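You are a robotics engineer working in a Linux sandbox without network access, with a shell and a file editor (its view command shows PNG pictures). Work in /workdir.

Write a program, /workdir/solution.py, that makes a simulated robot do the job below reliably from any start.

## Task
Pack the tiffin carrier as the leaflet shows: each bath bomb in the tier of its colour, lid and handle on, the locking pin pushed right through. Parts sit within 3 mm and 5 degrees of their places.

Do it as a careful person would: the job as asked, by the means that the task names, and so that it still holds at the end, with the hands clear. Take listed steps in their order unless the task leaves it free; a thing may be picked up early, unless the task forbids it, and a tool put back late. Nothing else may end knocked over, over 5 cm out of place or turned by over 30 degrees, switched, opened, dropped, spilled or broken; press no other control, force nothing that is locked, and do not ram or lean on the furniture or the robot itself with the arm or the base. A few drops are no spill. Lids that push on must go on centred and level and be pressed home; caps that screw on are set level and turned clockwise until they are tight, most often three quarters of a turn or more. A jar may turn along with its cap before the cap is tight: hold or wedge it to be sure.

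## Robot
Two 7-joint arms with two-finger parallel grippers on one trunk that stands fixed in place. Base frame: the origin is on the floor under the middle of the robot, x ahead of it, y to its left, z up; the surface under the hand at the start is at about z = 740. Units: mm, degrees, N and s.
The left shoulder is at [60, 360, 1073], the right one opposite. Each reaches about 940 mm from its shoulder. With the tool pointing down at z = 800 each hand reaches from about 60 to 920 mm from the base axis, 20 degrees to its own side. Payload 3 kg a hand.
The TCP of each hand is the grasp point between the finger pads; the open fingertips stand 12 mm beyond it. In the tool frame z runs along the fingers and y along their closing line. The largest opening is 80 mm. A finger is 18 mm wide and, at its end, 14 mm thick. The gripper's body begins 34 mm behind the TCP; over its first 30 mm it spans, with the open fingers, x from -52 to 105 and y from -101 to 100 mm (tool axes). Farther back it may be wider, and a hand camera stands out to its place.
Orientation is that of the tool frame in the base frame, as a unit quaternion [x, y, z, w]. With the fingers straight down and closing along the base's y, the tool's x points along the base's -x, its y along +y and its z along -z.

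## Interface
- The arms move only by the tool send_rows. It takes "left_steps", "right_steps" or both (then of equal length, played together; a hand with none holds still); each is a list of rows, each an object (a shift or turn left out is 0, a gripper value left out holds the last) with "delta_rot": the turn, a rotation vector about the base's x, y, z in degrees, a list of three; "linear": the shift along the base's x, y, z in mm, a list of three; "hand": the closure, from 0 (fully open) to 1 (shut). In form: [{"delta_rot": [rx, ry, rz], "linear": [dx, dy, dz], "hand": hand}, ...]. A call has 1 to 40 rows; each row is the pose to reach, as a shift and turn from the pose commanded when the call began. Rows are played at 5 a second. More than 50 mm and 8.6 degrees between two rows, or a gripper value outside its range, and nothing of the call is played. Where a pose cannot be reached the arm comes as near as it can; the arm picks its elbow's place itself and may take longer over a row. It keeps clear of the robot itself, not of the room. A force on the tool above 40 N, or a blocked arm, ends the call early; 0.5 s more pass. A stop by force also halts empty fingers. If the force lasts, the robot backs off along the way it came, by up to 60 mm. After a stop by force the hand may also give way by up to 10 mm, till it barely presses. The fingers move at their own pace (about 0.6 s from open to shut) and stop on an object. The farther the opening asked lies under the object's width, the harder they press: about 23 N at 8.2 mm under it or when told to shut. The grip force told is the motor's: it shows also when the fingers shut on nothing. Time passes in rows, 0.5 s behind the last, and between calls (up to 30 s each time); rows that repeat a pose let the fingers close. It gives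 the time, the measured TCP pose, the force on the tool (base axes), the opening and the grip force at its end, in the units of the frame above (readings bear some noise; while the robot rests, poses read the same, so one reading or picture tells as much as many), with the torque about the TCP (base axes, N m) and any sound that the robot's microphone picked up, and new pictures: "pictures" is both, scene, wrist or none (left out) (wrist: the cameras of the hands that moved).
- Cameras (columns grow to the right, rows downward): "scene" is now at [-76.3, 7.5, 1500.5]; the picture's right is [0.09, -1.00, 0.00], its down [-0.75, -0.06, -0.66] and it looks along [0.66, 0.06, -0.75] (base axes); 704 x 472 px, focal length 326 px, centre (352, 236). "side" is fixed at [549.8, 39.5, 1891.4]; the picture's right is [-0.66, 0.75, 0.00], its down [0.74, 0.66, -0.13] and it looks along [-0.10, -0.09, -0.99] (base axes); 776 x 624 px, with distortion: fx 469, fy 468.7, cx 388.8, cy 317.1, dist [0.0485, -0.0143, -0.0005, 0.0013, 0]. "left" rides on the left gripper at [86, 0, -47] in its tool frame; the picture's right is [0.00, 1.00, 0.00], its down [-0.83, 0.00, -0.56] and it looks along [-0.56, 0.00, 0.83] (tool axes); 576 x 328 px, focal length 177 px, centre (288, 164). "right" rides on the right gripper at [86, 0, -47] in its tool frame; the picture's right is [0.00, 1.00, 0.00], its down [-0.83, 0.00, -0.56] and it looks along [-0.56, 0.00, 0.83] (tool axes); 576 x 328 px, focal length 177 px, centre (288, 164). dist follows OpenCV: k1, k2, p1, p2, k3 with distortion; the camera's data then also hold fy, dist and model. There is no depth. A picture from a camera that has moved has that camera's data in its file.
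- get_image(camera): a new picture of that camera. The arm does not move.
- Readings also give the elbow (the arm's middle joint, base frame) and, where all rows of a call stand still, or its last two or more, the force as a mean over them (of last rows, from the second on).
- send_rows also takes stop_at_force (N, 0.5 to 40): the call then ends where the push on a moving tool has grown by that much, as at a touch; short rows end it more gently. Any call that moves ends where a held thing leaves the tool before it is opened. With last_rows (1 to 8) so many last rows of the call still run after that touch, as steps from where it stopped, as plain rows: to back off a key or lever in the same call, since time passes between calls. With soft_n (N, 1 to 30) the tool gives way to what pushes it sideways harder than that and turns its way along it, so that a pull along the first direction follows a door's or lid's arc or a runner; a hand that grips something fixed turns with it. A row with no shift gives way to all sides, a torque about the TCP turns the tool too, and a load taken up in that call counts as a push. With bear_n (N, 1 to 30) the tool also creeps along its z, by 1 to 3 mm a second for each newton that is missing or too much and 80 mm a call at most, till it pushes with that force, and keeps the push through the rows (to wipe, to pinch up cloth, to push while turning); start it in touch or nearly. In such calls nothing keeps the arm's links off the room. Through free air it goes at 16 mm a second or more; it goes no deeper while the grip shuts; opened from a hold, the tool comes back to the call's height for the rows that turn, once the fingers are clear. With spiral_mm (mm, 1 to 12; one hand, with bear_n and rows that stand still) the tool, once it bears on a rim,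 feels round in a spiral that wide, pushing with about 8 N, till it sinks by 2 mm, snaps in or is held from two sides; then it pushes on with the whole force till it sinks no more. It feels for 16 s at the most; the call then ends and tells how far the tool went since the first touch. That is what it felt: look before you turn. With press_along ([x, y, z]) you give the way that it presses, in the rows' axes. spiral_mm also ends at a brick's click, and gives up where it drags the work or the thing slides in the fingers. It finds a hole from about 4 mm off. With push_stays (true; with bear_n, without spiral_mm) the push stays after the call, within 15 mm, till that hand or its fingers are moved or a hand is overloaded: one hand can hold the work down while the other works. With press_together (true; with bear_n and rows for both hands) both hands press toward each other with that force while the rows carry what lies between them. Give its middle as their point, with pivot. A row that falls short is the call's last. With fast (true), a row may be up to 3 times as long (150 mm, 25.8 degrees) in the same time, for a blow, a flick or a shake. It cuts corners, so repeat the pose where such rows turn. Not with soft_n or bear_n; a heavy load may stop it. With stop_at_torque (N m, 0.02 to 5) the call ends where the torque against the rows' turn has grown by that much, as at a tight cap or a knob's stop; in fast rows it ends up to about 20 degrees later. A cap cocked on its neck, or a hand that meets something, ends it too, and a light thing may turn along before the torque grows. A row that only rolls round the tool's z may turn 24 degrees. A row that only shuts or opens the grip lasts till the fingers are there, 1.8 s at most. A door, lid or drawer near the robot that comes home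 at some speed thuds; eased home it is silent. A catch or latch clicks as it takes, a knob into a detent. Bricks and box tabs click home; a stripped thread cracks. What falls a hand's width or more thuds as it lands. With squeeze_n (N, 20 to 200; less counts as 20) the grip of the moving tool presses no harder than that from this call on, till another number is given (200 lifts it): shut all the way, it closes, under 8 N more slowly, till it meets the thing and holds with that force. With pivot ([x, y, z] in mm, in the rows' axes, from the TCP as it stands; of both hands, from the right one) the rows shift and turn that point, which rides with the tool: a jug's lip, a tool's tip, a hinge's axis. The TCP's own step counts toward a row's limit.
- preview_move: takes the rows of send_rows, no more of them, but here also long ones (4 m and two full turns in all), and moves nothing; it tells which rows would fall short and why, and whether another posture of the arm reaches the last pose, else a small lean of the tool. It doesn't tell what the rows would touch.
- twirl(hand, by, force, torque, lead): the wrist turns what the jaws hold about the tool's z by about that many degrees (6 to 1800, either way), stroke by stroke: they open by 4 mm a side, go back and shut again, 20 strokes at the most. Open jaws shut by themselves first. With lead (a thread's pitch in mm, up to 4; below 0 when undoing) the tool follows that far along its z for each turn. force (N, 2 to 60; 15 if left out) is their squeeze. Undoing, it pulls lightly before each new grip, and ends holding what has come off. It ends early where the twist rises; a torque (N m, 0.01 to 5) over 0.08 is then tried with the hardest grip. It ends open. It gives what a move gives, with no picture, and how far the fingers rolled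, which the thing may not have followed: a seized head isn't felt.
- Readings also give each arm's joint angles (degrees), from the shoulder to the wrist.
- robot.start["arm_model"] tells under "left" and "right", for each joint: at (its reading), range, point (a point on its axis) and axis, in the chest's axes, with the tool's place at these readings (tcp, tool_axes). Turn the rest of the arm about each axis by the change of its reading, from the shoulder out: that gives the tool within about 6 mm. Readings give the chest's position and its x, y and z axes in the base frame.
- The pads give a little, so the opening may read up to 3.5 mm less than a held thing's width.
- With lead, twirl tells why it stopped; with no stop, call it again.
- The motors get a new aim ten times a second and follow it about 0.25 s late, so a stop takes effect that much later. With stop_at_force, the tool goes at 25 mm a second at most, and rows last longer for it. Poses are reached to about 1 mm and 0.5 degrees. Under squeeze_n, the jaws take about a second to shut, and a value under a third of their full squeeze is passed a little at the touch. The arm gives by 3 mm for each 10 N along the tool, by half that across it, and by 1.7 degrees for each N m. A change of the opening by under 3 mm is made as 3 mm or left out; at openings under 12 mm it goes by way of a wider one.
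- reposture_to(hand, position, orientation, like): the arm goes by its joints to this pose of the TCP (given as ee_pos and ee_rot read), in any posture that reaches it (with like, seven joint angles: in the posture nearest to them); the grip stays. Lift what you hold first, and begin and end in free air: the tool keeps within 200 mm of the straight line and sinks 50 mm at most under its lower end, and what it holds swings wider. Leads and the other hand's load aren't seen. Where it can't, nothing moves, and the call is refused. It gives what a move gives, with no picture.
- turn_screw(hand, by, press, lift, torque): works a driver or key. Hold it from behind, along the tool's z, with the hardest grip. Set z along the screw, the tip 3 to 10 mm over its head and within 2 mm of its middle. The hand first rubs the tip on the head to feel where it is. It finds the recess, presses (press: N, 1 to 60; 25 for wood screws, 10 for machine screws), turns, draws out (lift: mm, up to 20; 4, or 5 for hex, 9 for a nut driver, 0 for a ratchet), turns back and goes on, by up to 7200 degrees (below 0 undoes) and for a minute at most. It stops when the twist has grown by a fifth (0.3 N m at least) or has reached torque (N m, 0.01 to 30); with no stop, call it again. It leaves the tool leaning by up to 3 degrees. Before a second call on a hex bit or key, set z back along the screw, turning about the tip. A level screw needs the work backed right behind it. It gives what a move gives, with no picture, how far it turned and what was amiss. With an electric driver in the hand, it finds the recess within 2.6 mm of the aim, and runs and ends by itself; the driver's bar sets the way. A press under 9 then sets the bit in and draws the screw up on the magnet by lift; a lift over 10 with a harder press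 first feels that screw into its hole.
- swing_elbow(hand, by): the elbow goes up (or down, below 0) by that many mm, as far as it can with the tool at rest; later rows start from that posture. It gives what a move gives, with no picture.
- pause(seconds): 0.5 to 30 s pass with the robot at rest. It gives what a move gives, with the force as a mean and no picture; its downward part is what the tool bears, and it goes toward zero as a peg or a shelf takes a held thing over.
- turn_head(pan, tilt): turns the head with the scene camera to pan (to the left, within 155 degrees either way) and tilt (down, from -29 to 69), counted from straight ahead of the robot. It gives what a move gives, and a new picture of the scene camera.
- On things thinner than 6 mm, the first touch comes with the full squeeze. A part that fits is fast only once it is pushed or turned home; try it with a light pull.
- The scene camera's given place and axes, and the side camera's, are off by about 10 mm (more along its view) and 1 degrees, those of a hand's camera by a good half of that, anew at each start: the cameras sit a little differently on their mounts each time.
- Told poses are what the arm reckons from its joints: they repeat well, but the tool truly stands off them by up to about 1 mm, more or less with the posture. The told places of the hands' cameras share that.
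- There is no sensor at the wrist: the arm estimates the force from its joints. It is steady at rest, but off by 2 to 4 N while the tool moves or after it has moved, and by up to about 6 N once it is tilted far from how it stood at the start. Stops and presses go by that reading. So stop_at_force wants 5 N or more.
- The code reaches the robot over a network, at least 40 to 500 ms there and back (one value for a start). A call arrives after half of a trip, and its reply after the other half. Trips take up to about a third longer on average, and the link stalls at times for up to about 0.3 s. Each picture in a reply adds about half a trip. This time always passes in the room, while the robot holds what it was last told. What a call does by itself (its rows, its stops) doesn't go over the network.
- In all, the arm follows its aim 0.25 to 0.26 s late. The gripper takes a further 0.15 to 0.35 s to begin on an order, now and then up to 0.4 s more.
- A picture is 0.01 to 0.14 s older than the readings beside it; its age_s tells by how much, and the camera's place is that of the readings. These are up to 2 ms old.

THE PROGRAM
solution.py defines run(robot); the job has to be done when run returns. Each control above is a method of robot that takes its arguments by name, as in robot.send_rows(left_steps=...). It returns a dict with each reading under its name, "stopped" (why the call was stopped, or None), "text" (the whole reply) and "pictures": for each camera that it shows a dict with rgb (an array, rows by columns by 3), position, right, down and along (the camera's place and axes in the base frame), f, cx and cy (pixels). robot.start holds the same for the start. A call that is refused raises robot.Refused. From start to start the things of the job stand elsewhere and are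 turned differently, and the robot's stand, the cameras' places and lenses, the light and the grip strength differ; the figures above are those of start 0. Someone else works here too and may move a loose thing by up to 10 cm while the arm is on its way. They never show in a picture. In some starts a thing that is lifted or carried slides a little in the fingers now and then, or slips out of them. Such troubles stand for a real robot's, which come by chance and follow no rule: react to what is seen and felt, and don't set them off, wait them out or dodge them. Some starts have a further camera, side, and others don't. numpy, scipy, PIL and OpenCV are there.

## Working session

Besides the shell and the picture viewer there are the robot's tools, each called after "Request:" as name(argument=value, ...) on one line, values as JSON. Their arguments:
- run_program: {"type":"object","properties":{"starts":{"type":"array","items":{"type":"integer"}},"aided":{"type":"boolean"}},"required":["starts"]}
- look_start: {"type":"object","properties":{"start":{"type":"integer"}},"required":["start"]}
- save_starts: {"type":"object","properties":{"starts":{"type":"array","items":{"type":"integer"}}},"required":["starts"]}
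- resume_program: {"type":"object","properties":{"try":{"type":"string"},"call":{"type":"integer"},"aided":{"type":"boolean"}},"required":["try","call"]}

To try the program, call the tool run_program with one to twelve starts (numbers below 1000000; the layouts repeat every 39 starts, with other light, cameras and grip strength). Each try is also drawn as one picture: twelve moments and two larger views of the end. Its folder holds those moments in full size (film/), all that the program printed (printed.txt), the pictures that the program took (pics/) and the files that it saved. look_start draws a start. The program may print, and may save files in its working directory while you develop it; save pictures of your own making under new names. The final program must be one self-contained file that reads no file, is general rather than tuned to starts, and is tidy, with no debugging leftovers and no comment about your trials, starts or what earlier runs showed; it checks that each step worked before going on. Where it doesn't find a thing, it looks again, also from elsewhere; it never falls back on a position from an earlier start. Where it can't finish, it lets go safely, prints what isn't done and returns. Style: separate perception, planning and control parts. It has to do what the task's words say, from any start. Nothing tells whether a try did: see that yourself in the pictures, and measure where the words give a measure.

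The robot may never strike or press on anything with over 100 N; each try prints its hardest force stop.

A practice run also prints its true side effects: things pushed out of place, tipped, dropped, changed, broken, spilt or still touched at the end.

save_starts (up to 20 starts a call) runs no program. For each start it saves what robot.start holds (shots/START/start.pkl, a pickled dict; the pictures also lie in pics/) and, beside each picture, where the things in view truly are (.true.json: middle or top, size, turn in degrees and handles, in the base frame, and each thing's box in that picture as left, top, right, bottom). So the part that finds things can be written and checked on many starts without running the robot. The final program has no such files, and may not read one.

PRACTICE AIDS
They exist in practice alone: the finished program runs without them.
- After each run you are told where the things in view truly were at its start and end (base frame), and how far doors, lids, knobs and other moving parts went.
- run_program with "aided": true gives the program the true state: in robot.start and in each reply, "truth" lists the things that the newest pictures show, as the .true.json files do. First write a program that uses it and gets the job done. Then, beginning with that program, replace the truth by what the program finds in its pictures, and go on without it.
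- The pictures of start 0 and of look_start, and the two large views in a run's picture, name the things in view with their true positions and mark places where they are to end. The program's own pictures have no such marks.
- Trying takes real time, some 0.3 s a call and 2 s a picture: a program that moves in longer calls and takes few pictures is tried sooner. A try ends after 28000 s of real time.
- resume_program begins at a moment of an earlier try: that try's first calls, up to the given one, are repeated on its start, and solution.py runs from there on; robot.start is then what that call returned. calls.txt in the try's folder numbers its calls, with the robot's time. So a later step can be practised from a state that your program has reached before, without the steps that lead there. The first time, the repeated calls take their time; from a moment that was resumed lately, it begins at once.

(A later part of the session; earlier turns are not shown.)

```bash
cd /workdir; cat src/c_scene.py src/d_kinematics.py
```

```text
# How far a fit may move a thing, in mm and degrees along and about its parent's axes.
STANDING = np.array([4, 4, 0.05, 0.02, 0.02, 4])
LOOSE = np.array([3, 3, 3, 3, 3, 3])
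PLAY = np.array([0.7, 0.7, 0.1, 0.1, 0.1, 1.5])  # of a part on its seat
GRIPPED = np.array([1.2, 1.5, 2.5, 2, 3, 1.5])
# The share of a thing's outline that has to lie on edges of the picture: anywhere, and where it is expected.
SEEN, FAINT = 0.45, 0.33
CLEAR, CERTAIN = 0.6, 0.72  # the same where any pose is open, and where no other pose need be tried
LEAST_OUTLINE = 20  # with fewer points of its outline in view, a thing counts as out of sight


class Scene:
    """All things of the job, and the means to find them and to measure their poses in pictures."""

    def __init__(self):
        self.frame, self.lid, self.handle, self.pin = make_frame(), make_lid(), make_handle(), make_pin()
        self.rest, self.leaflet = make_rest(), make_leaflet()
        self.tiers, self.bombs = [make_tier(c) for c in COLOURS], [make_bomb(c) for c in COLOURS]
        self.parts = [*self.tiers, *self.bombs, self.lid, self.frame, self.handle, self.pin]
        self.things = [*self.parts, self.rest, self.leaflet]

    def known(self):
        return [thing for thing in self.things if thing.known]

    def members(self, thing):
        """The thing and all that it carries."""
        return [member for member in self.known() if thing in member.lineage]

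    def held(self):
        return next((part for part in self.parts if part.parent in HANDS), None)

    def slack(self, thing, views):
        """Height and lean are left to a fit only where they are open, and on the table only with several pictures."""
        if thing is self.pin and all(view.hand == thing.parent for view in views):
            return GRIPPED * (1, 1, 0.4, 1, 0.1, 1)  # its own hand's camera sees it edge on
        if thing.parent in HANDS:
            return GRIPPED
        return LOOSE if thing.parent is self.frame or (len(views) > 2 if thing.perches else not thing.level) else STANDING

    def fit(self, views, things, reaches=(4, 2.5, 1.5), calibrate=False):
        """Moves the things till their outlines lie on the pictures' edges; with calibrate the cameras' mounts, too.

        Every picture but the last is allowed a small error of its arm's pose, and every part they carry its play."""
        eyes = list({view.eye for view in views}) if calibrate else []
        riders = [member for thing in things for member in self.members(thing) if member not in things]
        slots = {item: 6 * k + np.arange(6) for k, item in enumerate([*things, *riders, *eyes, *views])}
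        spreads = [self.slack(thing, views) for thing in things] + [PLAY] * len(riders) + [np.repeat((6.0, 0.7), 3)] * len(eyes)
        total = np.zeros(6 * len(slots))
        for view in views:
            doubt = 1 if calibrate else 0.001 if view is views[-1] else 1 if view.hand == views[-1].hand else 3
            spreads.append(np.repeat((0.35, 0.05), 3) * doubt)
            total[slots[view]] = view.arm_error
        stiffness = np.concatenate(spreads) ** -2.0
        for thing in things:
            if thing.parent in HANDS:
                total[slots[thing]] = difference(thing.pose @ inv(thing.gripped), np.eye(4))
        for reach in reaches:
            contours = [Contour(view, member, self.known()) for view in views for member in (*things, *riders)]
            terms = [self.linearised(contour, reach, slots) for contour in contours if len(contour) >= 5]
            step = np.zeros_like(total)
            for tolerance in (reach, reach / 2, reach / 3, reach / 4):
                matrix, pull = np.diag(stiffness), -stiffness * total
                for columns, slopes, offsets, weights in terms:
                    weights = weights / (1 + ((offsets - slopes @ step[columns]) / tolerance) ** 2) / 0.8 ** 2
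                    # An outline that is half a pixel too wide or too narrow all round says little about the range.
                    weighted = (slopes - weights @ slopes / (weights.sum() + 0.5 ** -2)) * weights[:, None]
                    matrix[np.ix_(columns, columns)] += weighted.T @ slopes
                    pull[columns] += weighted.T @ offsets
                step = np.linalg.solve(matrix, pull)
            for thing, spread in zip(things, spreads):
                pivot = np.eye(4) if thing.parent in HANDS else thing.pose
                motion = step[slots[thing]] * ((1, 1, 0, 0, 0, 1) if spread is STANDING else 1)
                thing.pose = moved(pivot, motion) @ inv(pivot) @ thing.pose
            for eye in eyes:
                eye.correction = moved(eye.correction, step[slots[eye]])
            for view in views:
                view.nudge(step[slots[view]])
            for item in (*things, *eyes, *views):
                total[slots[item]] += step[slots[item]]

    @staticmethod
    def linearised(contour, reach, slots):
        """A contour's offsets from the picture's edges, and how they change with the unknowns that bear on them."""
        view = contour.view
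        points, gradients = contour.gradients()
        blocks = {}
        for thing in filter(slots.__contains__, contour.thing.lineage):
            parent = thing.parent_pose(view.tools)
            blocks[thing] = levers(points, gradients, parent, (parent if thing.parent in HANDS else view.place(thing))[:3, 3])
        if view.eye in slots:
            blocks[view.eye] = -levers(points, gradients, view.told, view.camera[:3, 3])
        if contour.thing.holder != view.hand:
            blocks[view] = -levers(points, gradients, np.eye(4), view.camera[:3, 3])
        return np.concatenate([slots[item] for item in blocks]), np.hstack(list(blocks.values())), *contour.measure(reach)

    def support(self, views, thing, tolerance=1.5):
        """The share of the visible outline of a thing and its load that lies on edges, and that outline's length."""
        hits = length = 0
        for view, member in itertools.product(views, self.members(thing)):
            contour = Contour(view, member, self.known())
            if len(contour):
                offsets, weights = contour.measure(max(2, tolerance))
                hits, length = hits + ((np.abs(offsets) < tolerance) & (weights > 0.25)).sum(), length + len(contour)
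        return hits / (length + 5), length

    def likeness(self, thing):
        """The thing with its load as one body, whose topmost member comes first."""
        members = self.members(thing)
        if len(members) <= 1:
            return thing
        tools = dict.fromkeys(HANDS, np.eye(4))
        frames = {member: inv(thing.placed(tools)) @ member.placed(tools) for member in members}
        members.sort(key=lambda member: -carry(frames[member], member.solids[0].centre)[2])
        solids = [solid.at(frames[member]) for member in members if member not in self.bombs for solid in member.solids]
        return Thing(thing.name, solids, twins=thing.twins)

    def adopt(self, views, thing, matches, tries=3):
        """Fits the thing from the likeliest of some (score, pose). Leaves it at the best, and gives its support."""
        matches, best = sorted(matches, key=lambda match: -match[0])[:tries], (0.0, 0.0, None)
        for score, thing.pose in matches:
            if score > 0.6 * matches[0][0]:
                self.fit(views, [thing], (6, 4, 2.5))
                if thing in self.tiers and thing.parent is None:
                    thing.pose = thing.pose @ spin(Z, lug_bearing(views, thing))
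                    self.fit(views, [thing], (2,))
                share, length = self.support(views, thing, 2)
                share *= length >= LEAST_OUTLINE and not self.mistaken(views, thing, share)
                best = max(best, (share * score, share, thing.pose), key=lambda match: match[0])
        thing.pose = best[2]
        return best[1]

    def mistaken(self, views, thing, share):
        """Whether a round part was fitted to a spot of the table where the pictures show another that looks much the same."""
        radii = {part: np.ptp(part.corners[:, 1]) / 2 for part in (*self.bombs, *self.tiers, self.frame)
                 if part.known and part.parent is None and abs(part.pose[2, 3] - TABLE) < 3}
        return thing in radii and any(
            rival is not thing and norm((rival.pose - thing.pose)[:2, 3]) < radius + radii[thing] - 8
            and self.support(views, rival, 3)[0] >= max(SEEN, 0.8 * share) for rival, radius in radii.items())

    def find(self, views, thing, around=None, radius=150, least=SEEN):
        """Seeks a thing on the table, everywhere or near a point. Gives its support; if that is too low, 0 and no change."""
        before, body = (thing.parent, thing.pose), self.likeness(thing)
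        thing.parent = None
        starts = sightings(views, body, (*thing.stances, *thing.perches), around, radius)
        share = self.adopt(views, thing, [climb(views, body, start, scatter_on_table) for start in starts])
        if share < least:
            thing.parent, thing.pose, share = *before, 0.0
        return share

    def find_fallen(self, views, part, around, least):
        """Like find, for a part that may lean, lie on its side or rest on another thing."""
        before, body = (part.parent, part.pose), self.likeness(part)
        part.parent = None
        starts = sightings(views, body, [shift(z=height) for height in range(5, 200, 20)], around, 250)
        climbs = sorted((climb(views, body, start, scatter_freely) for start in starts), key=lambda match: -match[0])
        turns = [np.eye(4)] + [spin(Z, yaw) @ spin(X, 90) for yaw in range(0, 360, 30)]
        poses, spots, centre = [], [], body.solids[0].centre
        for _, found in climbs:
            if len(spots) < 3 and all(norm(carry(found, centre) - spot) > 15 for spot in spots):
                spots.append(carry(found, centre))
                poses += [found] + [pose(spots[-1]) @ turn @ pose(-centre) for turn in turns]
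        # Upside down a round part looks much the same, so the more upright pose is preferred.
        matches = [(1 + 0.1 * placed[2, 2], placed) for placed in poses if placed[2, 2] > -0.5 or part.perches]
        share = self.adopt(views, part, matches, len(matches))
        if share < least:
            part.parent, part.pose, share = *before, 0.0
        return share

    def find_on_way(self, views, part, way, least):
        """Like find, for a part that has left the hand on its way into the frame, wherever on that way it rests."""
        def support_at(placed):
            part.pose = placed
            return self.support(views, part, 2)[0]

        before, part.parent = (part.parent, part.pose), self.frame
        part.pose = max(leg(way[1], way[-1], 2.5), key=support_at)
        share, length = self.track(views, part)
        if share < least or length < LEAST_OUTLINE:
            part.parent, part.pose, share = *before, 0.0
        return share

    def find_again(self, views, part, around, way):
        """Seeks a lost part, given the way on which it was last bound for the frame. Gives whether it is found.

        One picture may show it in a tier, two clearly on that way or on the table; any other pose takes three."""
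        if part in self.bombs and any(self.find_in_tier(views[-1], part, tier) for tier in self.empty_tiers(views[-1])):
            return True
        if len(views) < 2:
            return False
        share = self.find_on_way(views[-3:], part, way, SEEN) if way else 0
        share = self.find(views[-6:], part, around, least=max(SEEN, share + 0.1)) or share
        if share >= CERTAIN or len(views) < 3:
            return share >= CERTAIN
        if part.grasps and self.find_fallen(views[-3:], part, around, max(CLEAR, share + 0.1)):
            in_frame = inv(self.frame.pose) @ part.pose
            if way and min(norm((in_frame - stop)[:3] @ (*part.middle, 1)) for stop in leg(way[1], way[-1], 5)) < 12:
                part.parent, part.pose = self.frame, in_frame
            return True
        return share > 0

    def find_leaflet(self, views):
        """The leaflet stands behind the work and faces the robot. Its white alone doesn't tell it from a wall."""
        spots = np.array([shift(x, y, TABLE) @ spin(Z, yaw)
                          for x in range(600, 950, 7) for y in range(-300, 401, 50) for yaw in range(-114, -65, 4)])
        starts = spots[np.argsort(-resemblance(views, self.leaflet, spots))[:3]]
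        self.adopt(views, self.leaflet, [climb(views, self.leaflet, start, scatter_on_table) for start in starts])

    def track(self, views, thing, drag=0):
        """Measures a thing that should be close to where it is believed, and gives its support and its outline's length.

        It may also have been dragged a part of the given way, or have slid down in the fingers; a tier on the table may
        have its lugs elsewhere. A fit from such a start has to be clearly the better one."""
        before, best = (thing.pose, thing.gripped), (-1,)
        if thing.parent in HANDS:
            drag = views[-1].tools[thing.parent][2, :3] * -14
        trials = [(np.eye(4), (2.5, 1.5), 1.1), (np.eye(4), (6, 4, 2.5, 1.5), 1)]
        if norm(drag) > 5:
            trials += [(pose(drag * part), (4, 2.5, 1.5), 1) for part in (0.25, 0.5, 0.75, 1)]
        if thing in self.tiers and thing.parent is None:
            trials.append((thing.pose @ spin(Z, lug_bearing(views, thing)) @ inv(thing.pose), (4, 2.5, 1.5), 1))
        for motion, reaches, favour in trials:
            thing.pose, thing.gripped = (motion @ start for start in before)
            self.fit(views, [thing], reaches)
            share, length = self.support(views, thing)
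            best = max(best, (favour * share * (length + 5), share, length, thing.pose, thing.gripped), key=lambda t: t[0])
            if share > 0.85 and length > 60:
                break
        _, share, length, *fitted = best
        thing.pose, thing.gripped = fitted if share >= FAINT and length >= LEAST_OUTLINE else before
        return share, length

    def try_other_face(self, views, part):
        """A fall may have turned a tier or a bath bomb over. It is taken to have, if that fits the pictures clearly better."""
        share, before = self.track(views, part)[0], (part.solids, part.pose)
        if part in self.tiers:
            part.pose = part.pose @ turned_over(TIER_RIM)
        else:  # a bath bomb is handled the same either way up
            part.solids = [solid.at(turned_over(BOMB_TOP)) for solid in part.solids]
        if self.track(views, part)[0] < max(CLEAR, share + 0.1):
            part.solids, part.pose = before

    def empty_tiers(self, view):
        """Yields the tiers that are believed empty and that the picture shows from close above."""
        for tier in self.tiers:
            if self.members(tier) == [tier] and tier.holder is None:
                sight = (view.camera - view.place(tier))[:3, 3]
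                if norm(sight) < 330 and angle_between(sight, Z) < 45 and self.track([view], tier)[0] >= SEEN:
                    yield tier

    def find_in_tier(self, view, bomb, tier):
        """Seeks a bath bomb in a tier. Either face shows as a disc of its colour, and in its own tier as a brighter one."""
        cell, others, seat = 0.5, [thing for thing in self.known() if thing is not bomb], tier.pose
        if tier.parent is self.frame:  # it has some play on its seat, and the bath bomb's place counts from its rim
            self.fit([view], [tier], (2.5, 1.5))
        placed, tier.pose = view.place(tier), seat
        grid = np.mgrid[-50:50:cell, -50:50:cell].transpose(1, 2, 0)
        points = carry(placed, np.dstack([grid, np.full(grid.shape[:2], TIER_FLOOR + BOMB_TOP - 1)]))
        pixels, ranges = view.project(points), norm(points - view.camera[:3, 3], axis=-1)[::4, ::4]
        clear = view.trace(pixels[::4, ::4].reshape(-1, 2), others)[0].reshape(ranges.shape) > ranges
        clear = cv2.erode(np.kron(clear, np.ones((4, 4))) * sample(view.open_sight, pixels), np.ones((9, 9)))

        def mean(values, inner, outer):
            radii = norm(np.mgrid[-60:61, -60:61], axis=0) * cell
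            ring = ((radii >= inner) & (radii < outer)).astype(float)
            return cv2.filter2D(values * clear, -1, ring) / (cv2.filter2D(clear, -1, ring) + 1e-6)

        colour = bomb.solids[0].material
        brightness = np.log(sample(view.rgb, pixels).max(-1) + 10)
        signal = brightness if colour == tier.solids[0].material else view.shows(colour, pixels)
        score = np.maximum(*(mean(signal, edge - 2.5, edge) - mean(signal, edge, edge + 2.5) for edge in (23.5, 25)))
        best = np.unravel_index((score * (norm(grid, axis=-1) < 18)).argmax(), score.shape)
        found = score[best] > 0.28
        if found:
            bomb.parent, bomb.pose = tier, shift(*grid[best], TIER_FLOOR)
        return found

    def find_in_hand(self, views, part):
        """Seeks a part that may have slid or turned between the fingers."""
        before, body = part.pose, self.likeness(part)
        body.parent = part.parent
        score, part.gripped = climb(views, body, before, scatter_in_grip)
        found = self.adopt(views, part, [(score, part.gripped)]) >= SEEN
        part.pose = part.gripped = part.pose if found else before
        return found


@lru_cache(32)
def probes(thing):
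    """For each material of a thing, points just inside and well outside its edges, with weights of either sign."""
    groups, rng = {}, np.random.default_rng(0)
    for solid in thing.solids:
        start, end, first, second = solid.edges
        pick = rng.choice(len(start), 200, p=norm(end - start, axis=1) / norm(end - start, axis=1).sum())
        middle, outward = (start + end)[pick] / 2, unit(first + second)[pick]
        depth = np.clip(0.25 * solid.radius, 5, 25)
        inner = middle - outward * min(0.4 * thickness(solid), depth)
        outer = middle + outward * depth
        free = np.min([part.distance(outer) for part in thing.solids if part.material == solid.material], 0) > depth / 2
        count = int(np.clip(solid.radius * 1.2, 8, 70))
        groups.setdefault(solid.material, []).append(np.stack([inner[free][:count], outer[free][:count]], 1))
    pairs = {material: np.vstack(group) for material, group in groups.items()}
    shares = unit([len(pair) ** 0.25 for pair in pairs.values()]) ** 2
    return [(material, pair.reshape(-1, 3), np.tile((1, -1), len(pair)) * share / len(pair))
            for (material, pair), share in zip(pairs.items(), shares)]


def thickness(solid):
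    return np.ptp(solid.corners @ solid.planes[:, :3].T, axis=0).min()


def resemblance(views, thing, poses):
    """For each pose, how much more the thing's inside than its surroundings look like its materials."""
    total = np.zeros(len(poses))
    for view in views:
        frames = (inv(view.camera) @ thing.parent_pose(view.tools) @ poses).astype(np.float32)
        for material, points, weights in probes(thing):
            local = points.astype(np.float32) @ frames[:, :3, :3].transpose(0, 2, 1) + frames[:, None, :3, 3]
            total += view.shows(material, view.pixels(local)) @ weights
    return total


def sightings(views, thing, stances, around, radius):
    """Yields a pose for each stance and each spot of the table over which the pictures show the thing's main material."""
    mark, cell = thing.solids[0], 5.0
    grid = np.mgrid[150:1150:cell, -650:750:cell].transpose(1, 2, 0)
    for stance in stances:
        centre = carry(stance, mark.centre)
        points = np.dstack([grid, np.full(grid.shape[:2], TABLE + centre[2])])
        pixels = [view.project(points) for view in views]
        votes = sum(view.shows(mark.material, at) for view, at in zip(views, pixels))
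        votes /= sum(sample(view.open_sight, at) for view, at in zip(views, pixels)) + 0.5
        size = 0.5 * mark.radius / cell
        votes = cv2.GaussianBlur(votes, (0, 0), size) - cv2.GaussianBlur(votes, (0, 0), 2 * size)
        if around is not None:
            votes[norm(grid - around[:2], axis=-1) > radius] = 0
        peaks = (votes == cv2.dilate(votes, np.ones((7, 7)))) & (votes > max(0.3 * votes.max(), 0.01))
        for spot in grid[peaks][np.argsort(-votes[peaks])[:4]]:
            yield shift(*(spot - centre[:2]), TABLE) @ stance


def scatter_freely(thing, poses, scale, rng, shifts=(1, 1, 1), turns=(1, 1, 1)):
    """The poses, shifted and turned at random about the thing's main solid."""
    mark, count = thing.solids[0], len(poses)
    angles = rng.normal(0, np.where(rng.random((count, 1)) < scale, 120, 10 * scale), (count, 3)) * turns
    centres = poses[:, :3] @ (*mark.centre, 1) + rng.normal(0, scale * (4 + 0.15 * mark.radius), (count, 3)) * shifts
    poses[:, :3, :3] = Rotation.from_rotvec(angles, degrees=True).as_matrix() @ poses[:, :3, :3]
    poses[:, :3, 3] = centres - poses[:, :3, :3] @ mark.centre
    return poses


scatter_on_table = partial(scatter_freely, shifts=(1, 1, 0), turns=(0, 0, 1))


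def scatter_in_grip(thing, poses, scale, rng):
    """The poses, slid and turned at random in the plane of the finger pads."""
    steps = rng.normal(0, scale, (len(poses), 6)) * (5, 0.5, 5, 2, 12, 2)
    poses[:, :3] = Rotation.from_rotvec(steps[:, 3:], degrees=True).as_matrix() @ poses[:, :3]
    poses[:, :3, 3] += steps[:, :3]
    return poses


def climb(views, thing, start, scatter):
    """A random search from a pose toward more resemblance. Gives the best score and its pose."""
    rng, poses = np.random.default_rng(0), start[None]
    for scale in (1, 0.7, 0.5, 0.3, 0.15):
        parents = poses[rng.integers(len(poses), size=100 if thing.twins is ROUND else 240)]
        trials = np.vstack([poses, scatter(thing, parents, scale, rng)])
        scores = resemblance(views, thing, trials)
        poses = trials[np.argsort(-scores)[:8]]
    return scores.max(), poses[0]


def lug_bearing(views, tier):
    """How far the tier's lugs stand turned from where they are believed. They show as pairs of specks around it."""
    angles, body, total = np.radians(np.arange(0, 360, 2)), Solid("", disc(0, TIER_RIM + 1, 45.5)), np.zeros(180)
    rings = np.array([np.column_stack([radius * np.cos(angles), radius * np.sin(angles), np.full(180, height)])
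                      for radius in (48, 50, 52) for height in (28, 32)])
    for view in views:
        frame = view.place(tier)
        eye, pixels = carry(inv(frame), view.camera[:3, 3]), view.project(carry(frame, rings))
        clear = np.isinf(body.first_hit(eye, unit(rings.reshape(-1, 3) - eye))).reshape(-1, 180)
        clear &= sample(view.open_sight, pixels) > 0.99
        logs = np.log(sample(view.rgb, pixels) + 8)
        specks = np.minimum(norm(logs - median_filter(logs, (1, 21, 1), mode="wrap"), axis=-1), 0.5) * clear
        total += (specks - clear * specks.sum() / max(clear.sum(), 1)).mean(0) * min(1, 200 / norm(eye)) ** 2
    total = total[:90] + total[90:]
    return wrap(2.0 * (sum(np.roll(total, step) for step in (-6, -5, 5, 6)) - total).argmax(), 180)


# ======================================================================================
# Planning
# ======================================================================================

class Kinematics:
    """One arm's geometry. Of the postures that reach a pose it takes the one with the least twist in the arm."""

    TWISTS = np.array([0, 0, 2, 0, 1, 0]) * 1e-3
    COLUMN, MOVING, FOREARM, HAND = slice(0, 6), slice(6, None), slice(13, 20), slice(20, None)  # of the spheres

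    def __init__(self, model, chest):
        self.readings, self.ranges = np.array(model["at"]), np.array(model["range"])
        self.points, self.axes = carry(chest, model["point"]), unit(model["axis"]) @ chest[:3, :3].T
        self.tool = chest @ pose(model["tcp"], Rotation.from_matrix(np.transpose(model["tool_axes"])).as_matrix())
        # Short of the stops, of a stretched elbow and of a flipped wrist. Close to its shoulder the arm gains
        # a little beyond the elbow's stop by twisting the forearm, as far as that isn't twisted already.
        self.usable = np.clip(self.ranges + ((0, 0), (0, 0), (0, 0), (0, 5), (0, 0), (10, 0), (10, -10)),
                              np.array([-130, -80, -70, 38, -100, -90, -360])[:, None],
                              np.array([130, 85, 70, 180, 100, 150, 360])[:, None])
        self.doubtful = []  # poses of which the real arm fell short

    def forward(self, joints):
        """For each row of joint angles: the tool's pose, and each joint's place and axis."""
        turn, offset = np.tile(np.eye(3), (len(joints), 1, 1)), np.zeros((len(joints), 3))
        points, axes = [], []
        for point, axis, change in zip(self.points, self.axes, (joints - self.readings).T):
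            points.append(turn @ point + offset)
            axes.append(turn @ axis)
            turn = turn @ Rotation.from_rotvec(np.outer(change, axis), degrees=True).as_matrix()
            offset = points[-1] - turn @ point
        frames = np.tile(np.eye(4), (len(joints), 1, 1))
        frames[:, :3, :3], frames[:, :3, 3] = turn, offset
        return frames @ self.tool, np.stack(points, 1), np.stack(axes, 1)

    def solve(self, targets):
        """The joint angles for each tool pose, and the strain: 0 at ease, rising near a limit, infinite beyond."""
        targets = np.array(targets)
        joints = np.tile([0.0, 15, 0, 105, 0, 60, 0], (len(targets), 1))
        joints[:, 0] = bearing((targets[:, :3, 3] - self.points[0]).T) * self.axes[0, 2]
        for _ in range(20):
            tools, points, axes = self.forward(joints)
            error = np.hstack([targets[:, :3, 3] - tools[:, :3, 3], 200 * (targets[:, :3, 2] - tools[:, :3, 2])])
            slopes = np.radians(np.dstack([np.cross(axes, tools[:, None, :3, 3] - points),
                                           200 * np.cross(axes, tools[:, None, :3, 2])]))[:, :6]
            stiffness = slopes @ slopes.transpose(0, 2, 1) + np.diag(self.TWISTS + 1e-3)
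            step = np.linalg.solve(stiffness, slopes @ error[..., None] - (self.TWISTS * joints[:, :6])[..., None])[..., 0]
            joints[:, :6] += step / np.maximum(1, np.abs(step).max(1, keepdims=True) / 20)
        have, want = tools[:, :3, 0], targets[:, :3, 0]
        roll = np.degrees(np.arctan2((np.cross(have, want) * axes[:, 6]).sum(1), (have * want).sum(1)))
        joints[:, 6] = wrap(roll - self.ranges[6].mean()) + self.ranges[6].mean()
        margins = np.minimum(joints - self.usable[:, 0], self.usable[:, 1] - joints)
        margins[:, 3] = np.minimum(margins[:, 3], self.usable[3, 1] - joints[:, 3] - np.abs(joints[:, 4]) / 12)
        strain = np.clip(1 - margins / (30, 25, 40, 22, 50, 20, 35), 0, 1) ** 2 @ (4, 4, 4, 12, 4, 4, 4)
        return joints, np.where((norm(error, axis=1) < 1) & (margins > 0).all(1), strain, np.inf)

    def doubts(self, targets):
        """For each tool pose, a cost if the real arm has fallen short of it; infinite if it has done so twice."""
        misses = sum(norm((targets - doubt)[:, :3] * (100, 100, 100, 1), axis=(1, 2)) < 25 for doubt in self.doubtful)
        return np.where(misses > 1, np.inf, 20 * misses)

    def elbow_height(self, joints):
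        return self.forward(joints[None])[1][0, 3, 2]

    def spheres(self, joints):
        """Balls around the column, the upper arm, the forearm, the wrist and the hand, as centres and radii."""
        tools, points, axes = self.forward(np.atleast_2d(joints))
        shoulder, elbow, wrist = points[:, 0], points[:, 3], points[:, 4]
        centres = [shoulder - Z * drop for drop in (280, 190, 100)]
        centres += [shoulder + axes[:, 1] * side for side in (-60, 0, 60)]
        centres += [shoulder + (elbow - shoulder) * t for t in (0.33, 0.66)]
        centres += [elbow + axes[:, 3] * side for side in (-30, 0, 30)]
        # Toward the wrist the forearm swings out to the robot's middle.
        forearm = [(0.2, 0, 72), (0.4, 25, 68), (0.6, 70, 50), (0.8, 82, 48), (1, 80, 54), (1, 25, 58), (1, -25, 56)]
        inward = axes[:, 5] * -np.sign(self.points[0, 1])
        centres += [elbow + (wrist - elbow) * t + inward * side for t, side, _ in forearm]
        centres += [(wrist + tools[:, :3] @ (0, 0, -220, 1)) / 2 + inward * side for side in (20, -20)]
        hand = [(0, 0, -255, 55), (0, 0, -195, 55), (0, 0, -130, 55), (0, -65, -130, 42), (0, 0, -65, 55),
                (0, 72, -65, 46), (0, -72, -65, 46), (88, 0, -66, 30), (0, 28, -10, 34), (0, -28, -10, 34)]
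        centres += [tools[:, :3] @ (*ball[:3], 1) for ball in hand]
        return np.stack(centres, 1), np.array([85] * 11 + [ball[2] for ball in forearm] + [58] * 2 + [ball[3] for ball in hand])
```

```bash
cd /workdir; cat src/e_planning.py
```

```text
Step = namedtuple("Step", "part target ways free tolerance press drop marks", defaults=(1.0, 0.0, ()))
Step.__doc__ = """A part goes to its seat on a target (None: the table) along one of the ways, each a list of stops in the
target's frame. At the first stops it is still free, and is aligned within the tolerance; from there it goes straight
on, guided by the target, and is pressed so many mm beyond the last stop, or let go there to drop so many mm.
The marks are the points of the part that a second camera should watch."""
SEATED = (2.7, 3.5)  # mm and degrees
LIFT = 35  # how far a part is first raised
RISES = (0, 20, 45, 90, 150, 220, 300)  # by which a route may run higher than its ends
OFF_CENTRE = 2.5  # with a bath bomb that far from the middle of the pads, the fingers would jam in the tier
ELBOW_PLAY = 15  # the arm picks its elbow's place itself, so its wrist may stand that far from where it is planned


def ways_along(part, *paths):
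    return [[stop @ twin for stop in path] for path in paths for twin in part.twins]


def leaflet_steps(scene):
    """The job's steps in their order."""
    def stacking(part, level):
        # A part is aligned over the uprights, again with its lugs just above their tops, and then goes down between them.
        seat, entry = FRAME_RIM - TIER_FOOT + level * (TIER_RIM - TIER_FOOT), UPRIGHT_TOP - LUG_BOTTOM + 5
        sinking = [shift(z=height) for height in (UPRIGHT_TOP + 14, entry, entry - 15, seat)]
        return Step(part, scene.frame, ways_along(part, sinking), 2, 1.5, marks=[(44, 0, 5), (-44, 0, 5)])

    steps = []
    for level, (bomb, tier) in enumerate(zip(scene.bombs, scene.tiers)):
        drop = BOMB_GRIP / 2  # deeper in the tier the fingers would have no room to open
        lowering = [shift(z=height) for height in (TIER_RIM + 20, TIER_FLOOR + drop)]
        steps += [Step(bomb, tier, ways_along(bomb, lowering), 1, 1.2, 0, drop), stacking(tier, level)]
    capping = [shift(z=height) for height in (UPRIGHT_TOP + 15, UPRIGHT_TOP + 3, UPRIGHT_TOP - 8, HANDLE_SEAT)]
    depths = (-18, -3, 14, 45, 80, SHAFT)
    threading = [[end @ shift(depth - SHAFT - SOCKET_FACE, 0, UPRIGHT_HOLE) for depth in depths] for end in TWOFOLD]
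    sockets, shaft = [X * SOCKET_FACE, X * -SOCKET_FACE], [X * SHAFT * share for share in (0.4, 0.6, 0.8, 1)]
    return steps + [stacking(scene.lid, len(scene.tiers)),
                    Step(scene.handle, scene.frame, ways_along(scene.handle, capping), 2, 1.0, marks=sockets),
                    Step(scene.pin, scene.frame, ways_along(scene.pin, *threading), 1, 0.8, marks=shaft)]


def offset(part, placed, wanted):
    """How far a part is from a pose, in mm at its farthest corner."""
    return norm(carry(placed, part.corners) - carry(wanted, part.corners), axis=1).max()


def seated(step):
    """Whether the step's part lies on its target, on its seat."""
    if step.part.parent is not step.target:
        return False
    misses = np.array([difference(step.part.pose @ shift(z=step.drop), way[-1]) for way in step.ways])
    if len(step.part.twins) > 2:  # a turn about its own axis makes no odds
        axis = difference(step.part.twins[1], step.part.twins[0])[3:]
        misses[:, 3:] = np.cross(misses[:, 3:], unit(axis))
    return (norm(misses.reshape(-1, 2, 3), axis=2) < SEATED).all(1).any()


def parking(hand):
    return from_above((400, 430 if hand == "left" else -430, 1330))


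def survey_poses(hand):
    side = 1 if hand == "left" else -1
    spots = ((400, 330, 0), (520, 400, -70), (620, 200, -170), (540, 80, -90), (440, 40, 10), (520, 130, 80))
    return [from_above((x, side * y, TABLE + 320), side * yaw) for x, y, yaw in spots]


def facing(point, yaw, tilt, distance):
    """The tool's pose from which its camera looks at a point, along that bearing."""
    tool = from_above((0, 0, 0), yaw, tilt)
    return pose(point - carry(tool @ CAMERA, Z * distance)) @ tool


def other(hand):
    return HANDS[hand == "left"]


def backed_off(tool, distance=55):
    return tool @ shift(z=-distance)


def label(tool):
    return (tool.round(2) + 0.0).tobytes()


class Room:
    """A snapshot of all that one arm has to keep clear of."""

    def __init__(self, kinematics, points, other_arm):
        self.kinematics, self.points = kinematics, points.T.copy()
        centres, radii = other_arm
        self.other_centres, self.other_radii = centres.reshape(-1, 3), np.tile(radii, len(centres))
        self.tall_points = points[points[:, 2] > TABLE + 60][::3]
        self.postures, self.ratings = {}, {}

    def gap(self, solids, frames, enough=30.0, least=-np.inf):
        """The smallest distance to the table or a thing, up to enough. It ends early once that falls under least."""
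        corners, result = np.vstack([solid.corners for solid in solids]), enough
        for frame in frames:
            outline = carry(frame, corners)
            result = min(result, outline[:, 2].min() - TABLE)
            near = frame[:3, :3].T @ (within(self.points, outline, result) - frame[:3, 3:])
            for solid in solids if near.size else ():
                result = solid.distance(within(near, solid.corners, result).T).min(initial=result)
            if result < least:
                break
        return result

    def link_gap(self, joints):
        """The smallest distance of the links to the other arm and to tall things, and of the hand to its column."""
        arm = self.kinematics
        centres, radii = arm.spheres(joints)

        def gap(links, others, other_radii):
            return (norm(centres[:, links, None] - others, axis=-1) - radii[links, None] - other_radii).min(initial=np.inf)

        return min(gap(arm.MOVING, self.other_centres, self.other_radii), gap(arm.FOREARM, self.tall_points, ELBOW_PLAY),
                   gap(arm.HAND, centres[:, None, arm.COLUMN], radii[arm.COLUMN]))

    def crowding(self, tool, joints, opening):
        """A cost for how little room the hand and the arm have at a pose; infinite if they touch anything."""
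        key = label(tool), opening
        if key not in self.ratings:
            gaps = np.array([self.gap(fingers(opening), [tool]), self.gap(PALM, [tool]) - 3, self.link_gap(joints) - 5])
            self.ratings[key] = np.inf if gaps.min() <= 0 else np.clip(1 - gaps / (8, 20, 30), 0, 1) ** 2 @ (3, 5, 3)
        return self.ratings[key]

    def best(self, options):
        """Rates options of (handicap, tool poses, openings). Gives the cheapest one's index and its cost."""
        labels = [[label(tool) for tool in tools] for _, tools, _ in options]
        unsolved = {key: tool for keys, option in zip(labels, options) for key, tool in zip(keys, option[1])
                    if key not in self.postures}
        if unsolved:
            targets = np.array(list(unsolved.values()))
            joints, strain = self.kinematics.solve(targets)
            self.postures.update(zip(unsolved, np.column_stack([joints, strain + self.kinematics.doubts(targets)])))
        postures = [np.array([self.postures[key] for key in keys]) for keys in labels]
        floors = [option[0] + rows[:, 7].max() + rows[:, 7].mean() + np.ptp(rows[:, 6]) / 180
                  for option, rows in zip(options, postures)]
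        choice, cost = None, np.inf
        for index in np.argsort(floors):
            if floors[index] >= cost:
                break
            worst = 0.0
            for tool, joints, opening in zip(options[index][1], postures[index][:, :7], options[index][2]):
                worst = max(worst, self.crowding(tool, joints, opening))
                if floors[index] + worst >= cost:
                    break
            else:
                choice, cost = index, floors[index] + worst
        return choice, cost

    def reachable(self, poses):
        joints, strain = self.kinematics.solve(poses)
        return np.isfinite(strain).all() and np.abs(np.diff(joints, axis=0)).max(initial=0) < 40 and self.link_gap(joints) > 0

    def route(self, start, end, solids, courses):
        """Legs that lead straight up, across and straight down, at the least cost in effort and closeness to things.

        A course is an effort, the two rises and the points on the way across. Gives None if all are barred."""
        lowest = min(0.0, self.gap(solids, [start]) - 1, self.gap(solids, [end]) - 1)

        @lru_cache(None)
        def vertical(at_end, rise):
            foot = end if at_end else start
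            poses = leg(foot, shift(z=rise) @ foot)
            return not rise or (self.gap(solids, poses, 1, lowest) >= lowest and self.reachable(poses))

        best, cost = None, np.inf
        for (effort, up, down, via), winding in itertools.product(sorted(courses), (0, 1)):
            effort += 50 * winding
            if effort < cost and vertical(False, up) and vertical(True, down):
                top_start, top_end = shift(z=up) @ start, shift(z=down) @ end
                across = leg(top_start, top_end, 25 if via else 35, winding, via)
                least = max(5, 30 - 5.8 * (cost - effort) ** (1 / 6))
                gap = self.gap(solids, [top_end, top_start] + across, 30, least)
                if gap > least and self.reachable([top_start] + across):
                    best = [leg(start, top_start)] * bool(up) + [across] + [leg(top_end, end)] * bool(down)
                    cost = effort + ((30 - gap) / 5.8) ** 6
        return best


class Planner:
    """Chooses viewpoints and routes from the robot's readings and the scene as it is believed to be."""

    def __init__(self, rig, scene):
        self.rig, self.scene = rig, scene
        chest = pose(rig.reading["chest position"], np.transpose(rig.reading["chest axes"]))
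        self.kinematics = {hand: Kinematics(rig.arm_model[hand], chest) for hand in HANDS}

    def posture(self, hand, tool):
        return self.kinematics[hand].solve([tool])[0][0]

    def twist(self, hand):
        """By how many degrees the arm has drifted from the posture that is planned with, and by how many mm its elbow sank."""
        arm, joints, planned = self.kinematics[hand], self.rig.joints(hand), self.posture(hand, self.rig.tools[hand])
        return np.abs(planned - joints).max(), arm.elbow_height(planned) - arm.elbow_height(joints)

    def obstacles(self, without):
        """Points on all things but those that the given thing or hand carries."""
        clouds = [carry(thing.placed(self.rig.tools), thing.cloud) for thing in self.scene.known() if without not in thing.lineage]
        return np.vstack([np.zeros((0, 3))] + clouds)

    def room(self, hand, without=None, parked=True):
        """What the hand has to keep clear of, with the other arm parked or where it is."""
        mate = other(hand)
        joints = self.posture(mate, parking(mate)) if parked else self.rig.joints(mate)
        return Room(self.kinematics[hand], self.obstacles(without or hand), self.kinematics[mate].spheres(joints))

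    def route(self, hand, end):
        """The legs that take the hand to a pose. A load is carried low, and so rather round the frame than over it."""
        start, solids, load = self.rig.tools[hand], hand_solids(self.rig.openings[hand]), self.scene.held()
        courses, floor = [(up, down, ()) for up, down in itertools.product(RISES, repeat=2)], np.inf
        if load and load.parent == hand:
            solids = solids + [Solid("load", carry(load.pose, load.corners))]
            floor = TABLE + start[2, 3] - carry(start @ load.pose, load.corners)[:, 2].min()
            ring = [(self.scene.frame.pose @ spin(Z, yaw) @ shift(radius))[:2, 3]
                    for yaw in range(0, 360, 30) for radius in (170, 260)]
            courses += [(up, down, ((*spot, start[2, 3] + up),))
                        for up, down, spot in itertools.product(RISES[:3], RISES[:3], ring)]

        def effort(up, down, via):
            corners = np.array([start[:3, 3], start[:3, 3] + Z * up, *via, end[:3, 3] + Z * down, end[:3, 3]])
            falls = (np.maximum(corners[:, 2] - floor, 0) / 100) ** 2
            return norm(np.diff(corners, axis=0), axis=1) @ (0.3 + (falls[1:] + falls[:-1]) / 2) + up / 10 + down / 10

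        return self.room(hand, parked=False).route(start, end, solids, [(effort(*course), *course) for course in courses])

    def goal(self, step, stop):
        """Where the part is at a stop, in the base frame."""
        return stop if step.target is None else step.target.placed(self.rig.tools) @ stop

    def way_out(self, step):
        """The shift that draws the part straight back from its target, to some way behind its last free stop."""
        placed = step.part.placed(self.rig.tools)
        way = min(step.ways, key=lambda way: offset(step.part, placed, self.goal(step, way[-1])))
        free, seat = (self.goal(step, way[index])[:3, 3] for index in (step.free - 1, -1))
        return unit(free - seat) * max(0, (free - placed[:3, 3]) @ unit(free - seat) + 11)

    def taking(self, step, failed):
        """What to take next for the step, with which hand and how. If the step's target stands badly, it is that."""
        for part in (step.part, step.target) if step.target.standing else (step.target,):
            handling = Handling(self, step, part)
            for aim in handling.aims() if part.grasps else ():
                choice = handling.grasp_for(aim, failed)
                if choice:
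                    return part, *choice
        return None

    def putting(self, step, grasp):
        """Where to put the part in hand for the step, or with no step just anywhere, and along which way."""
        handling = Handling(self, step, self.scene.held())
        for aim in handling.aims() if step else handling.lay_bys():
            way = handling.way_for(aim, grasp)
            if way:
                return aim, way
        return None

    def viewpoints(self, hands, point, yaws, tilts, distances):
        """Yields hands and poses that look at a point along about these bearings. Earlier values are preferred."""
        for hand in hands:
            room = self.room(hand)
            for yaw in yaws:
                choices = itertools.product(*map(enumerate, ((0, 30, -30, 60, -60), tilts, distances)))
                options = [(i / 2 + j + 1.5 * k, [facing(point, yaw + turn, tilt, distance)], [80])
                           for (i, turn), (j, tilt), (k, distance) in choices]
                index = room.best(options)[0]
                if index is not None:
                    yield hand, options[index][1][0]

    def close_ups(self, hand):
        """Yields poses for pictures from close by: of two plain parts, each from two sides."""
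        scene, handy = self.scene, (500, 200 if hand == "left" else -200, TABLE)
        points = [carry(part.pose, Z * 20) for part in (*scene.tiers, scene.lid, scene.bombs[0]) if part.known]
        for point in sorted(points, key=lambda point: norm(point - handy))[:2]:
            yield from self.viewpoints([hand], point, (-70, 70), (0, 15), (125, 150, 200))

    def side_views(self, hand, placed):
        """Yields poses from which to look at a part's long sides, slantwise from above."""
        yaws = [bearing(placed[:, 0]) + turn for turn in (70, -70, 140, -140)]
        yield from itertools.islice(self.viewpoints([hand], placed[:3, 3], yaws, (10, 25, 0), (170, 210, 260)), 3)

    def watch_posts(self, step, way):
        """Yields poses from which the other hand sees the step's marks across the plane of the pads, against the table."""
        rig, hand, leaflet = self.rig, step.part.parent, self.scene.leaflet
        first, last = (self.goal(step, stop) for stop in (way[0], way[-1]))
        centres, radii = self.kinematics[hand].spheres(rig.joints(hand))
        swept = np.vstack([centres + share * (last - first)[:3, 3] for share in (0, 0.5, 1)])
        room, options = Room(self.kinematics[other(hand)], self.obstacles(step.part), (swept, radii)), []
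        screens = [solid.at(rig.tools[hand]) for solid in hand_solids(rig.openings[hand])]
        screens += [solid.at(leaflet.pose) for solid in leaflet.solids if leaflet.known]
        marks = carry(first, step.marks)
        for yaw, tilt, distance in itertools.product(range(0, 360, 20), (0, 15, 30), (170, 220, 280)):
            tool = facing(marks.mean(0), yaw, tilt, distance)
            *_, along, eye = (tool @ CAMERA)[:3].T
            rays, across = unit(marks - eye), abs(along @ rig.tools[hand][:3, 1])
            screened = np.isfinite([solid.first_hit(eye, rays) for solid in screens]).any(0).mean()
            off_table = (eye[0] + (TABLE - eye[2]) * rays[:, 0] / rays[:, 2] < NEAR_EDGE).mean()
            if across > 0.35:
                options.append((distance / across / 40 + 15 * screened + 5 * off_table, [tool], [round(rig.openings[other(hand)])]))
        while (index := room.best(options)[0]) is not None:
            yield (tool := options[index][1][0])
            options = [option for option in options if angle_between(option[1][0][:3, 1], tool[:3, 1]) > 30]

    def lookouts(self, part=None, point=None):
        """Yields hands and poses from which to seek a part: around the point if there is one, then over all the table.

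        While a hand holds something, only that hand looks. Near the frame it stays above all that may stand there unseen."""
        scene, load = self.scene, self.scene.held()
        hands = [load.parent] if load else HANDS if point is None or point[1] > 0 else HANDS[::-1]
        if point is not None:
            if part not in scene.bombs and scene.frame.known and norm(point - scene.frame.pose[:3, 3]) < 230:
                point = point + Z * 120
            yield from self.viewpoints(hands, point, (0, 100, -100), (0,), (240, 300, 380))
        for hand in hands:
            for tool in survey_poses(hand):
                yield hand, tool


class Handling:
    """Weighs how a part can be taken and put down for a step: on its seat, or first on a lay-by on the table."""

    def __init__(self, planner, step, part):
        self.planner, self.step, self.part = planner, step, part
        self.rooms = {hand: planner.room(hand, part) for hand in HANDS}

    def placing(self, aim, way, grip, grasp):
        """The tool's poses and openings that take the part, held so, along a way and let go of it."""
        tools = [self.planner.goal(aim, stop) @ grip for stop in way]
        widths = [round(grasp.width)] * len(tools) + [round(grasp.width + grasp.release)] * 2
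        return tools + [tools[-1], backed_off(tools[-1])], widths

    def grasp_for(self, aim, failed=()):
        """The hand and the grasp with which the part is best taken for the aim; None if there is none."""
        placed, options, grasps = self.part.placed(self.planner.rig.tools), [], []
        for grasp in grasps_in_tier(self.part) if self.part.parent in self.planner.scene.tiers else self.part.grasps:
            tool = placed @ grasp.tool
            if tool[2, 2] < -0.4 and min(carry(tool, solid.corners)[:, 2].min() for solid in hand_solids(grasp.opening)) > TABLE:
                taking = [tool, backed_off(tool), shift(z=LIFT) @ tool]
                handicap = grasp.cost + 5 * sum(tried is grasp for tried in failed)
                for way in aim.ways:
                    tools, openings = self.placing(aim, way, grasp.tool, grasp)
                    options.append((handicap, taking + tools, [round(grasp.opening)] * 3 + openings))
                    grasps.append(grasp)
        choices = {hand: room.best(options) for hand, room in self.rooms.items()}
        hand = min(HANDS, key=lambda hand: choices[hand][1])
        return None if choices[hand][0] is None else (hand, grasps[choices[hand][0]])

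    def way_for(self, aim, grasp):
        """The best way for the part as it now sits in the hand; None if there is none."""
        hand, options = self.part.parent, []
        if aim.target in self.planner.scene.tiers and abs(self.part.pose[0, 3]) > OFF_CENTRE:
            return None
        for way in aim.ways:
            tools, openings = self.placing(aim, way, inv(self.part.pose), grasp)
            turn = norm(difference(tools[0], self.planner.rig.tools[hand])[3:])
            options.append((turn / 180, tools, [max(0, opening - 5) for opening in openings]))
        index = self.rooms[hand].best(options)[0]
        return None if index is None else aim.ways[index]

    def lay_bys(self):
        """Yields aims that set the part down on free spots of the table, those between the two arms first."""
        part, spots = self.part, np.mgrid[340:700:20, -300:301:20].reshape(2, -1).T
        room = KDTree(self.planner.obstacles(part)[::5, :2]).query(spots)[0] - norm(part.corners - part.middle, axis=1).max()
        costs = np.where(room > 20, norm((spots - (480, 0)) / (2, 1), axis=1) - 3 * np.minimum(room, 70), np.inf)
        yaws = range(0, 1 if part.twins is ROUND else 180 if part.twins is TWOFOLD else 360, 45)
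        drops = (0, 10) if part is self.planner.scene.pin else (0,)  # the fingers may reach below the pin
        for _ in range(8):
            if np.isinf(costs.min()):
                return
            spot = spots[costs.argmin()]
            costs[norm(spots - spot, axis=1) < 70] = np.inf
            for drop, stance, yaw in itertools.product(drops, part.topples if part.overturned else part.stances, yaws):
                turned = spin(Z, yaw) @ stance
                placed = shift(*(spot - carry(turned, part.middle)[:2]), TABLE + drop) @ turned
                yield Step(part, None, ways_along(part, [shift(z=LIFT) @ placed, placed]), 1, 3, 0, drop)

    def serves(self, lay_by):
        """Whether the step could be done with the part, which may be the step's target, on that lay-by."""
        step, part, before = self.step, self.part, (self.part.parent, self.part.pose)
        part.parent, part.pose = None, shift(z=-lay_by.drop) @ lay_by.ways[0][-1]
        handling = self if part is step.part else Handling(self.planner, step, step.part)
        choice = handling.grasp_for(step)
        part.parent, part.pose = before
        return choice is not None

    def aims(self):
        if self.part is self.step.part:
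            yield self.step
        if not self.part.overturned:
            yield from filter(self.serves, self.lay_bys())
        if self.part is self.step.target and not self.part.standing:
            yield from self.lay_bys()
```

```bash
cd /workdir; cat src/f_control.py; cat dev/build.py
```

```text
# ======================================================================================
# Control
# ======================================================================================

class Trouble(Exception):
    """A step didn't go as planned."""


class Rig:
    """The robot's arms, grippers and hand cameras."""

    def __init__(self, robot):
        self.robot, self.reading, self.arm_model = robot, robot.start, robot.start["arm_model"]
        self.aims = self.tools  # the commanded poses, from which rows are counted
        self.eyes = {hand: Eye() for hand in HANDS}

    @property
    def tools(self):
        return {hand: pose(self.reading[f"{hand}_ee_pos"], Rotation.from_quat(self.reading[f"{hand}_ee_rot"]).as_matrix())
                for hand in HANDS}

    @property
    def openings(self):
        return {hand: self.reading[f"{hand}_grip_width"] for hand in HANDS}

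    def joints(self, hand):
        return np.array(self.reading[f"{hand}_joint angles"])

    def miss(self, hand, target):
        """How far the tool is from a pose, in mm and in degrees."""
        return norm(difference(target, self.tools[hand]).reshape(2, 3), axis=1)

    def holds(self, hand, width):
        """Whether the fingers press on something of about that width."""
        return self.reading[f"{hand}_grasp_force"] > 3 and abs(self.openings[hand] - width) < np.clip(0.4 * width, 2.5, 8)

    def send(self, hand, rows, **options):
        try:
            self.reading = self.robot.send_rows(**{f"{hand}_steps": rows}, **options)
        except self.robot.Refused as refusal:
            raise Trouble(f"a move was refused: {refusal}") from refusal
        if self.reading["stopped"]:
            self.aims[hand] = self.tools[hand]

    def view(self, hand):
        picture = self.robot.get_image(camera=hand)["pictures"][hand]
        return View(picture, self.eyes[hand], hand, self.tools, self.openings)

    def follow(self, hand, poses, **options):
        """Plays the poses. Gives False if the move was stopped or fell short."""
        steps = [difference(target, self.aims[hand]) for target in leg(self.aims[hand], poses[0]) + poses[1:] + poses[-1:]]
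        self.send(hand, [{"linear": step[:3].tolist(), "delta_rot": step[3:].tolist()} for step in steps], **options)
        arrived = not self.reading["stopped"] and (self.miss(hand, poses[-1]) <= (8, 3)).all()
        self.aims[hand] = poses[-1] if arrived else self.tools[hand]
        return arrived

    def slide(self, hand, target, guard=None):
        """Goes straight to a pose; with a guard slowly, and no farther than to a touch of that force."""
        options = {} if guard is None else {"stop_at_force": guard}
        step = 20 if guard is None else max(5, self.miss(hand, target)[0] / 19)
        return self.follow(hand, leg(self.aims[hand], target, step), **options)

    def trim(self, hand, target, tolerance=(0.8, 0.5)):
        """In free air, takes out what is left between the tool and a pose close by."""
        for _ in range(3):
            if (self.miss(hand, target) <= tolerance).all():
                break
            self.aims[hand] = self.tools[hand]
            self.slide(hand, target)

    def grip(self, hand, opening):
        """Drives the fingers to an opening, or against what is between them. Gives the opening reached."""
        self.send(hand, [{"hand": 1 - opening / 80}] * 7)
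        return self.openings[hand]

    def release(self, hand, widening):
        """Opens the fingers by so much. If they stall, they are shut and opened anew."""
        width = self.openings[hand]
        for extra in (0, 0, 0.5, 1, 4):
            if self.grip(hand, width + widening + extra) > width + 0.65 * widening:
                return
            self.grip(hand, 0)
        raise Trouble(f"the {hand} hand doesn't open")

    def rearrange(self, control, hand, **arguments):
        """Changes the arm's posture by one of the robot's own controls, if it can."""
        with suppress(self.robot.Refused):
            self.reading = control(hand=hand, **arguments)
            self.aims[hand] = self.tools[hand]

    def raise_elbow(self, hand, height):
        self.rearrange(self.robot.swing_elbow, hand, by=float(height))

    def reposture(self, hand, joints):
        """Brings the arm into the posture nearest to these joint angles, and the tool back to where it is."""
        tool = self.tools[hand]
        self.rearrange(self.robot.reposture_to, hand, position=tool[:3, 3].tolist(), like=joints.tolist(),
                       orientation=Rotation.from_matrix(tool[:3, :3]).as_quat().tolist())
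import sys,glob,base64,pickle
# build.py final | dev [state.pkl] [experiment.py]
s="".join(open(f).read() for f in sorted(glob.glob('/workdir/src/[a-z]_*.py')))
if sys.argv[1]=='dev':
    r=''
    for a in sys.argv[2:]:
        if a.endswith('.pkl'): r=base64.b64encode(open(a,'rb').read()).decode()
    s+=f"\nRESUME={r!r}\n"+open('/workdir/dev/tail.py').read()
    for a in sys.argv[2:]:
        if a.endswith('.py'): s+=open(a).read()
compile(s,'solution.py','exec'); open('/workdir/solution.py','w').write(s); print(len(s.splitlines()),'lines')
```

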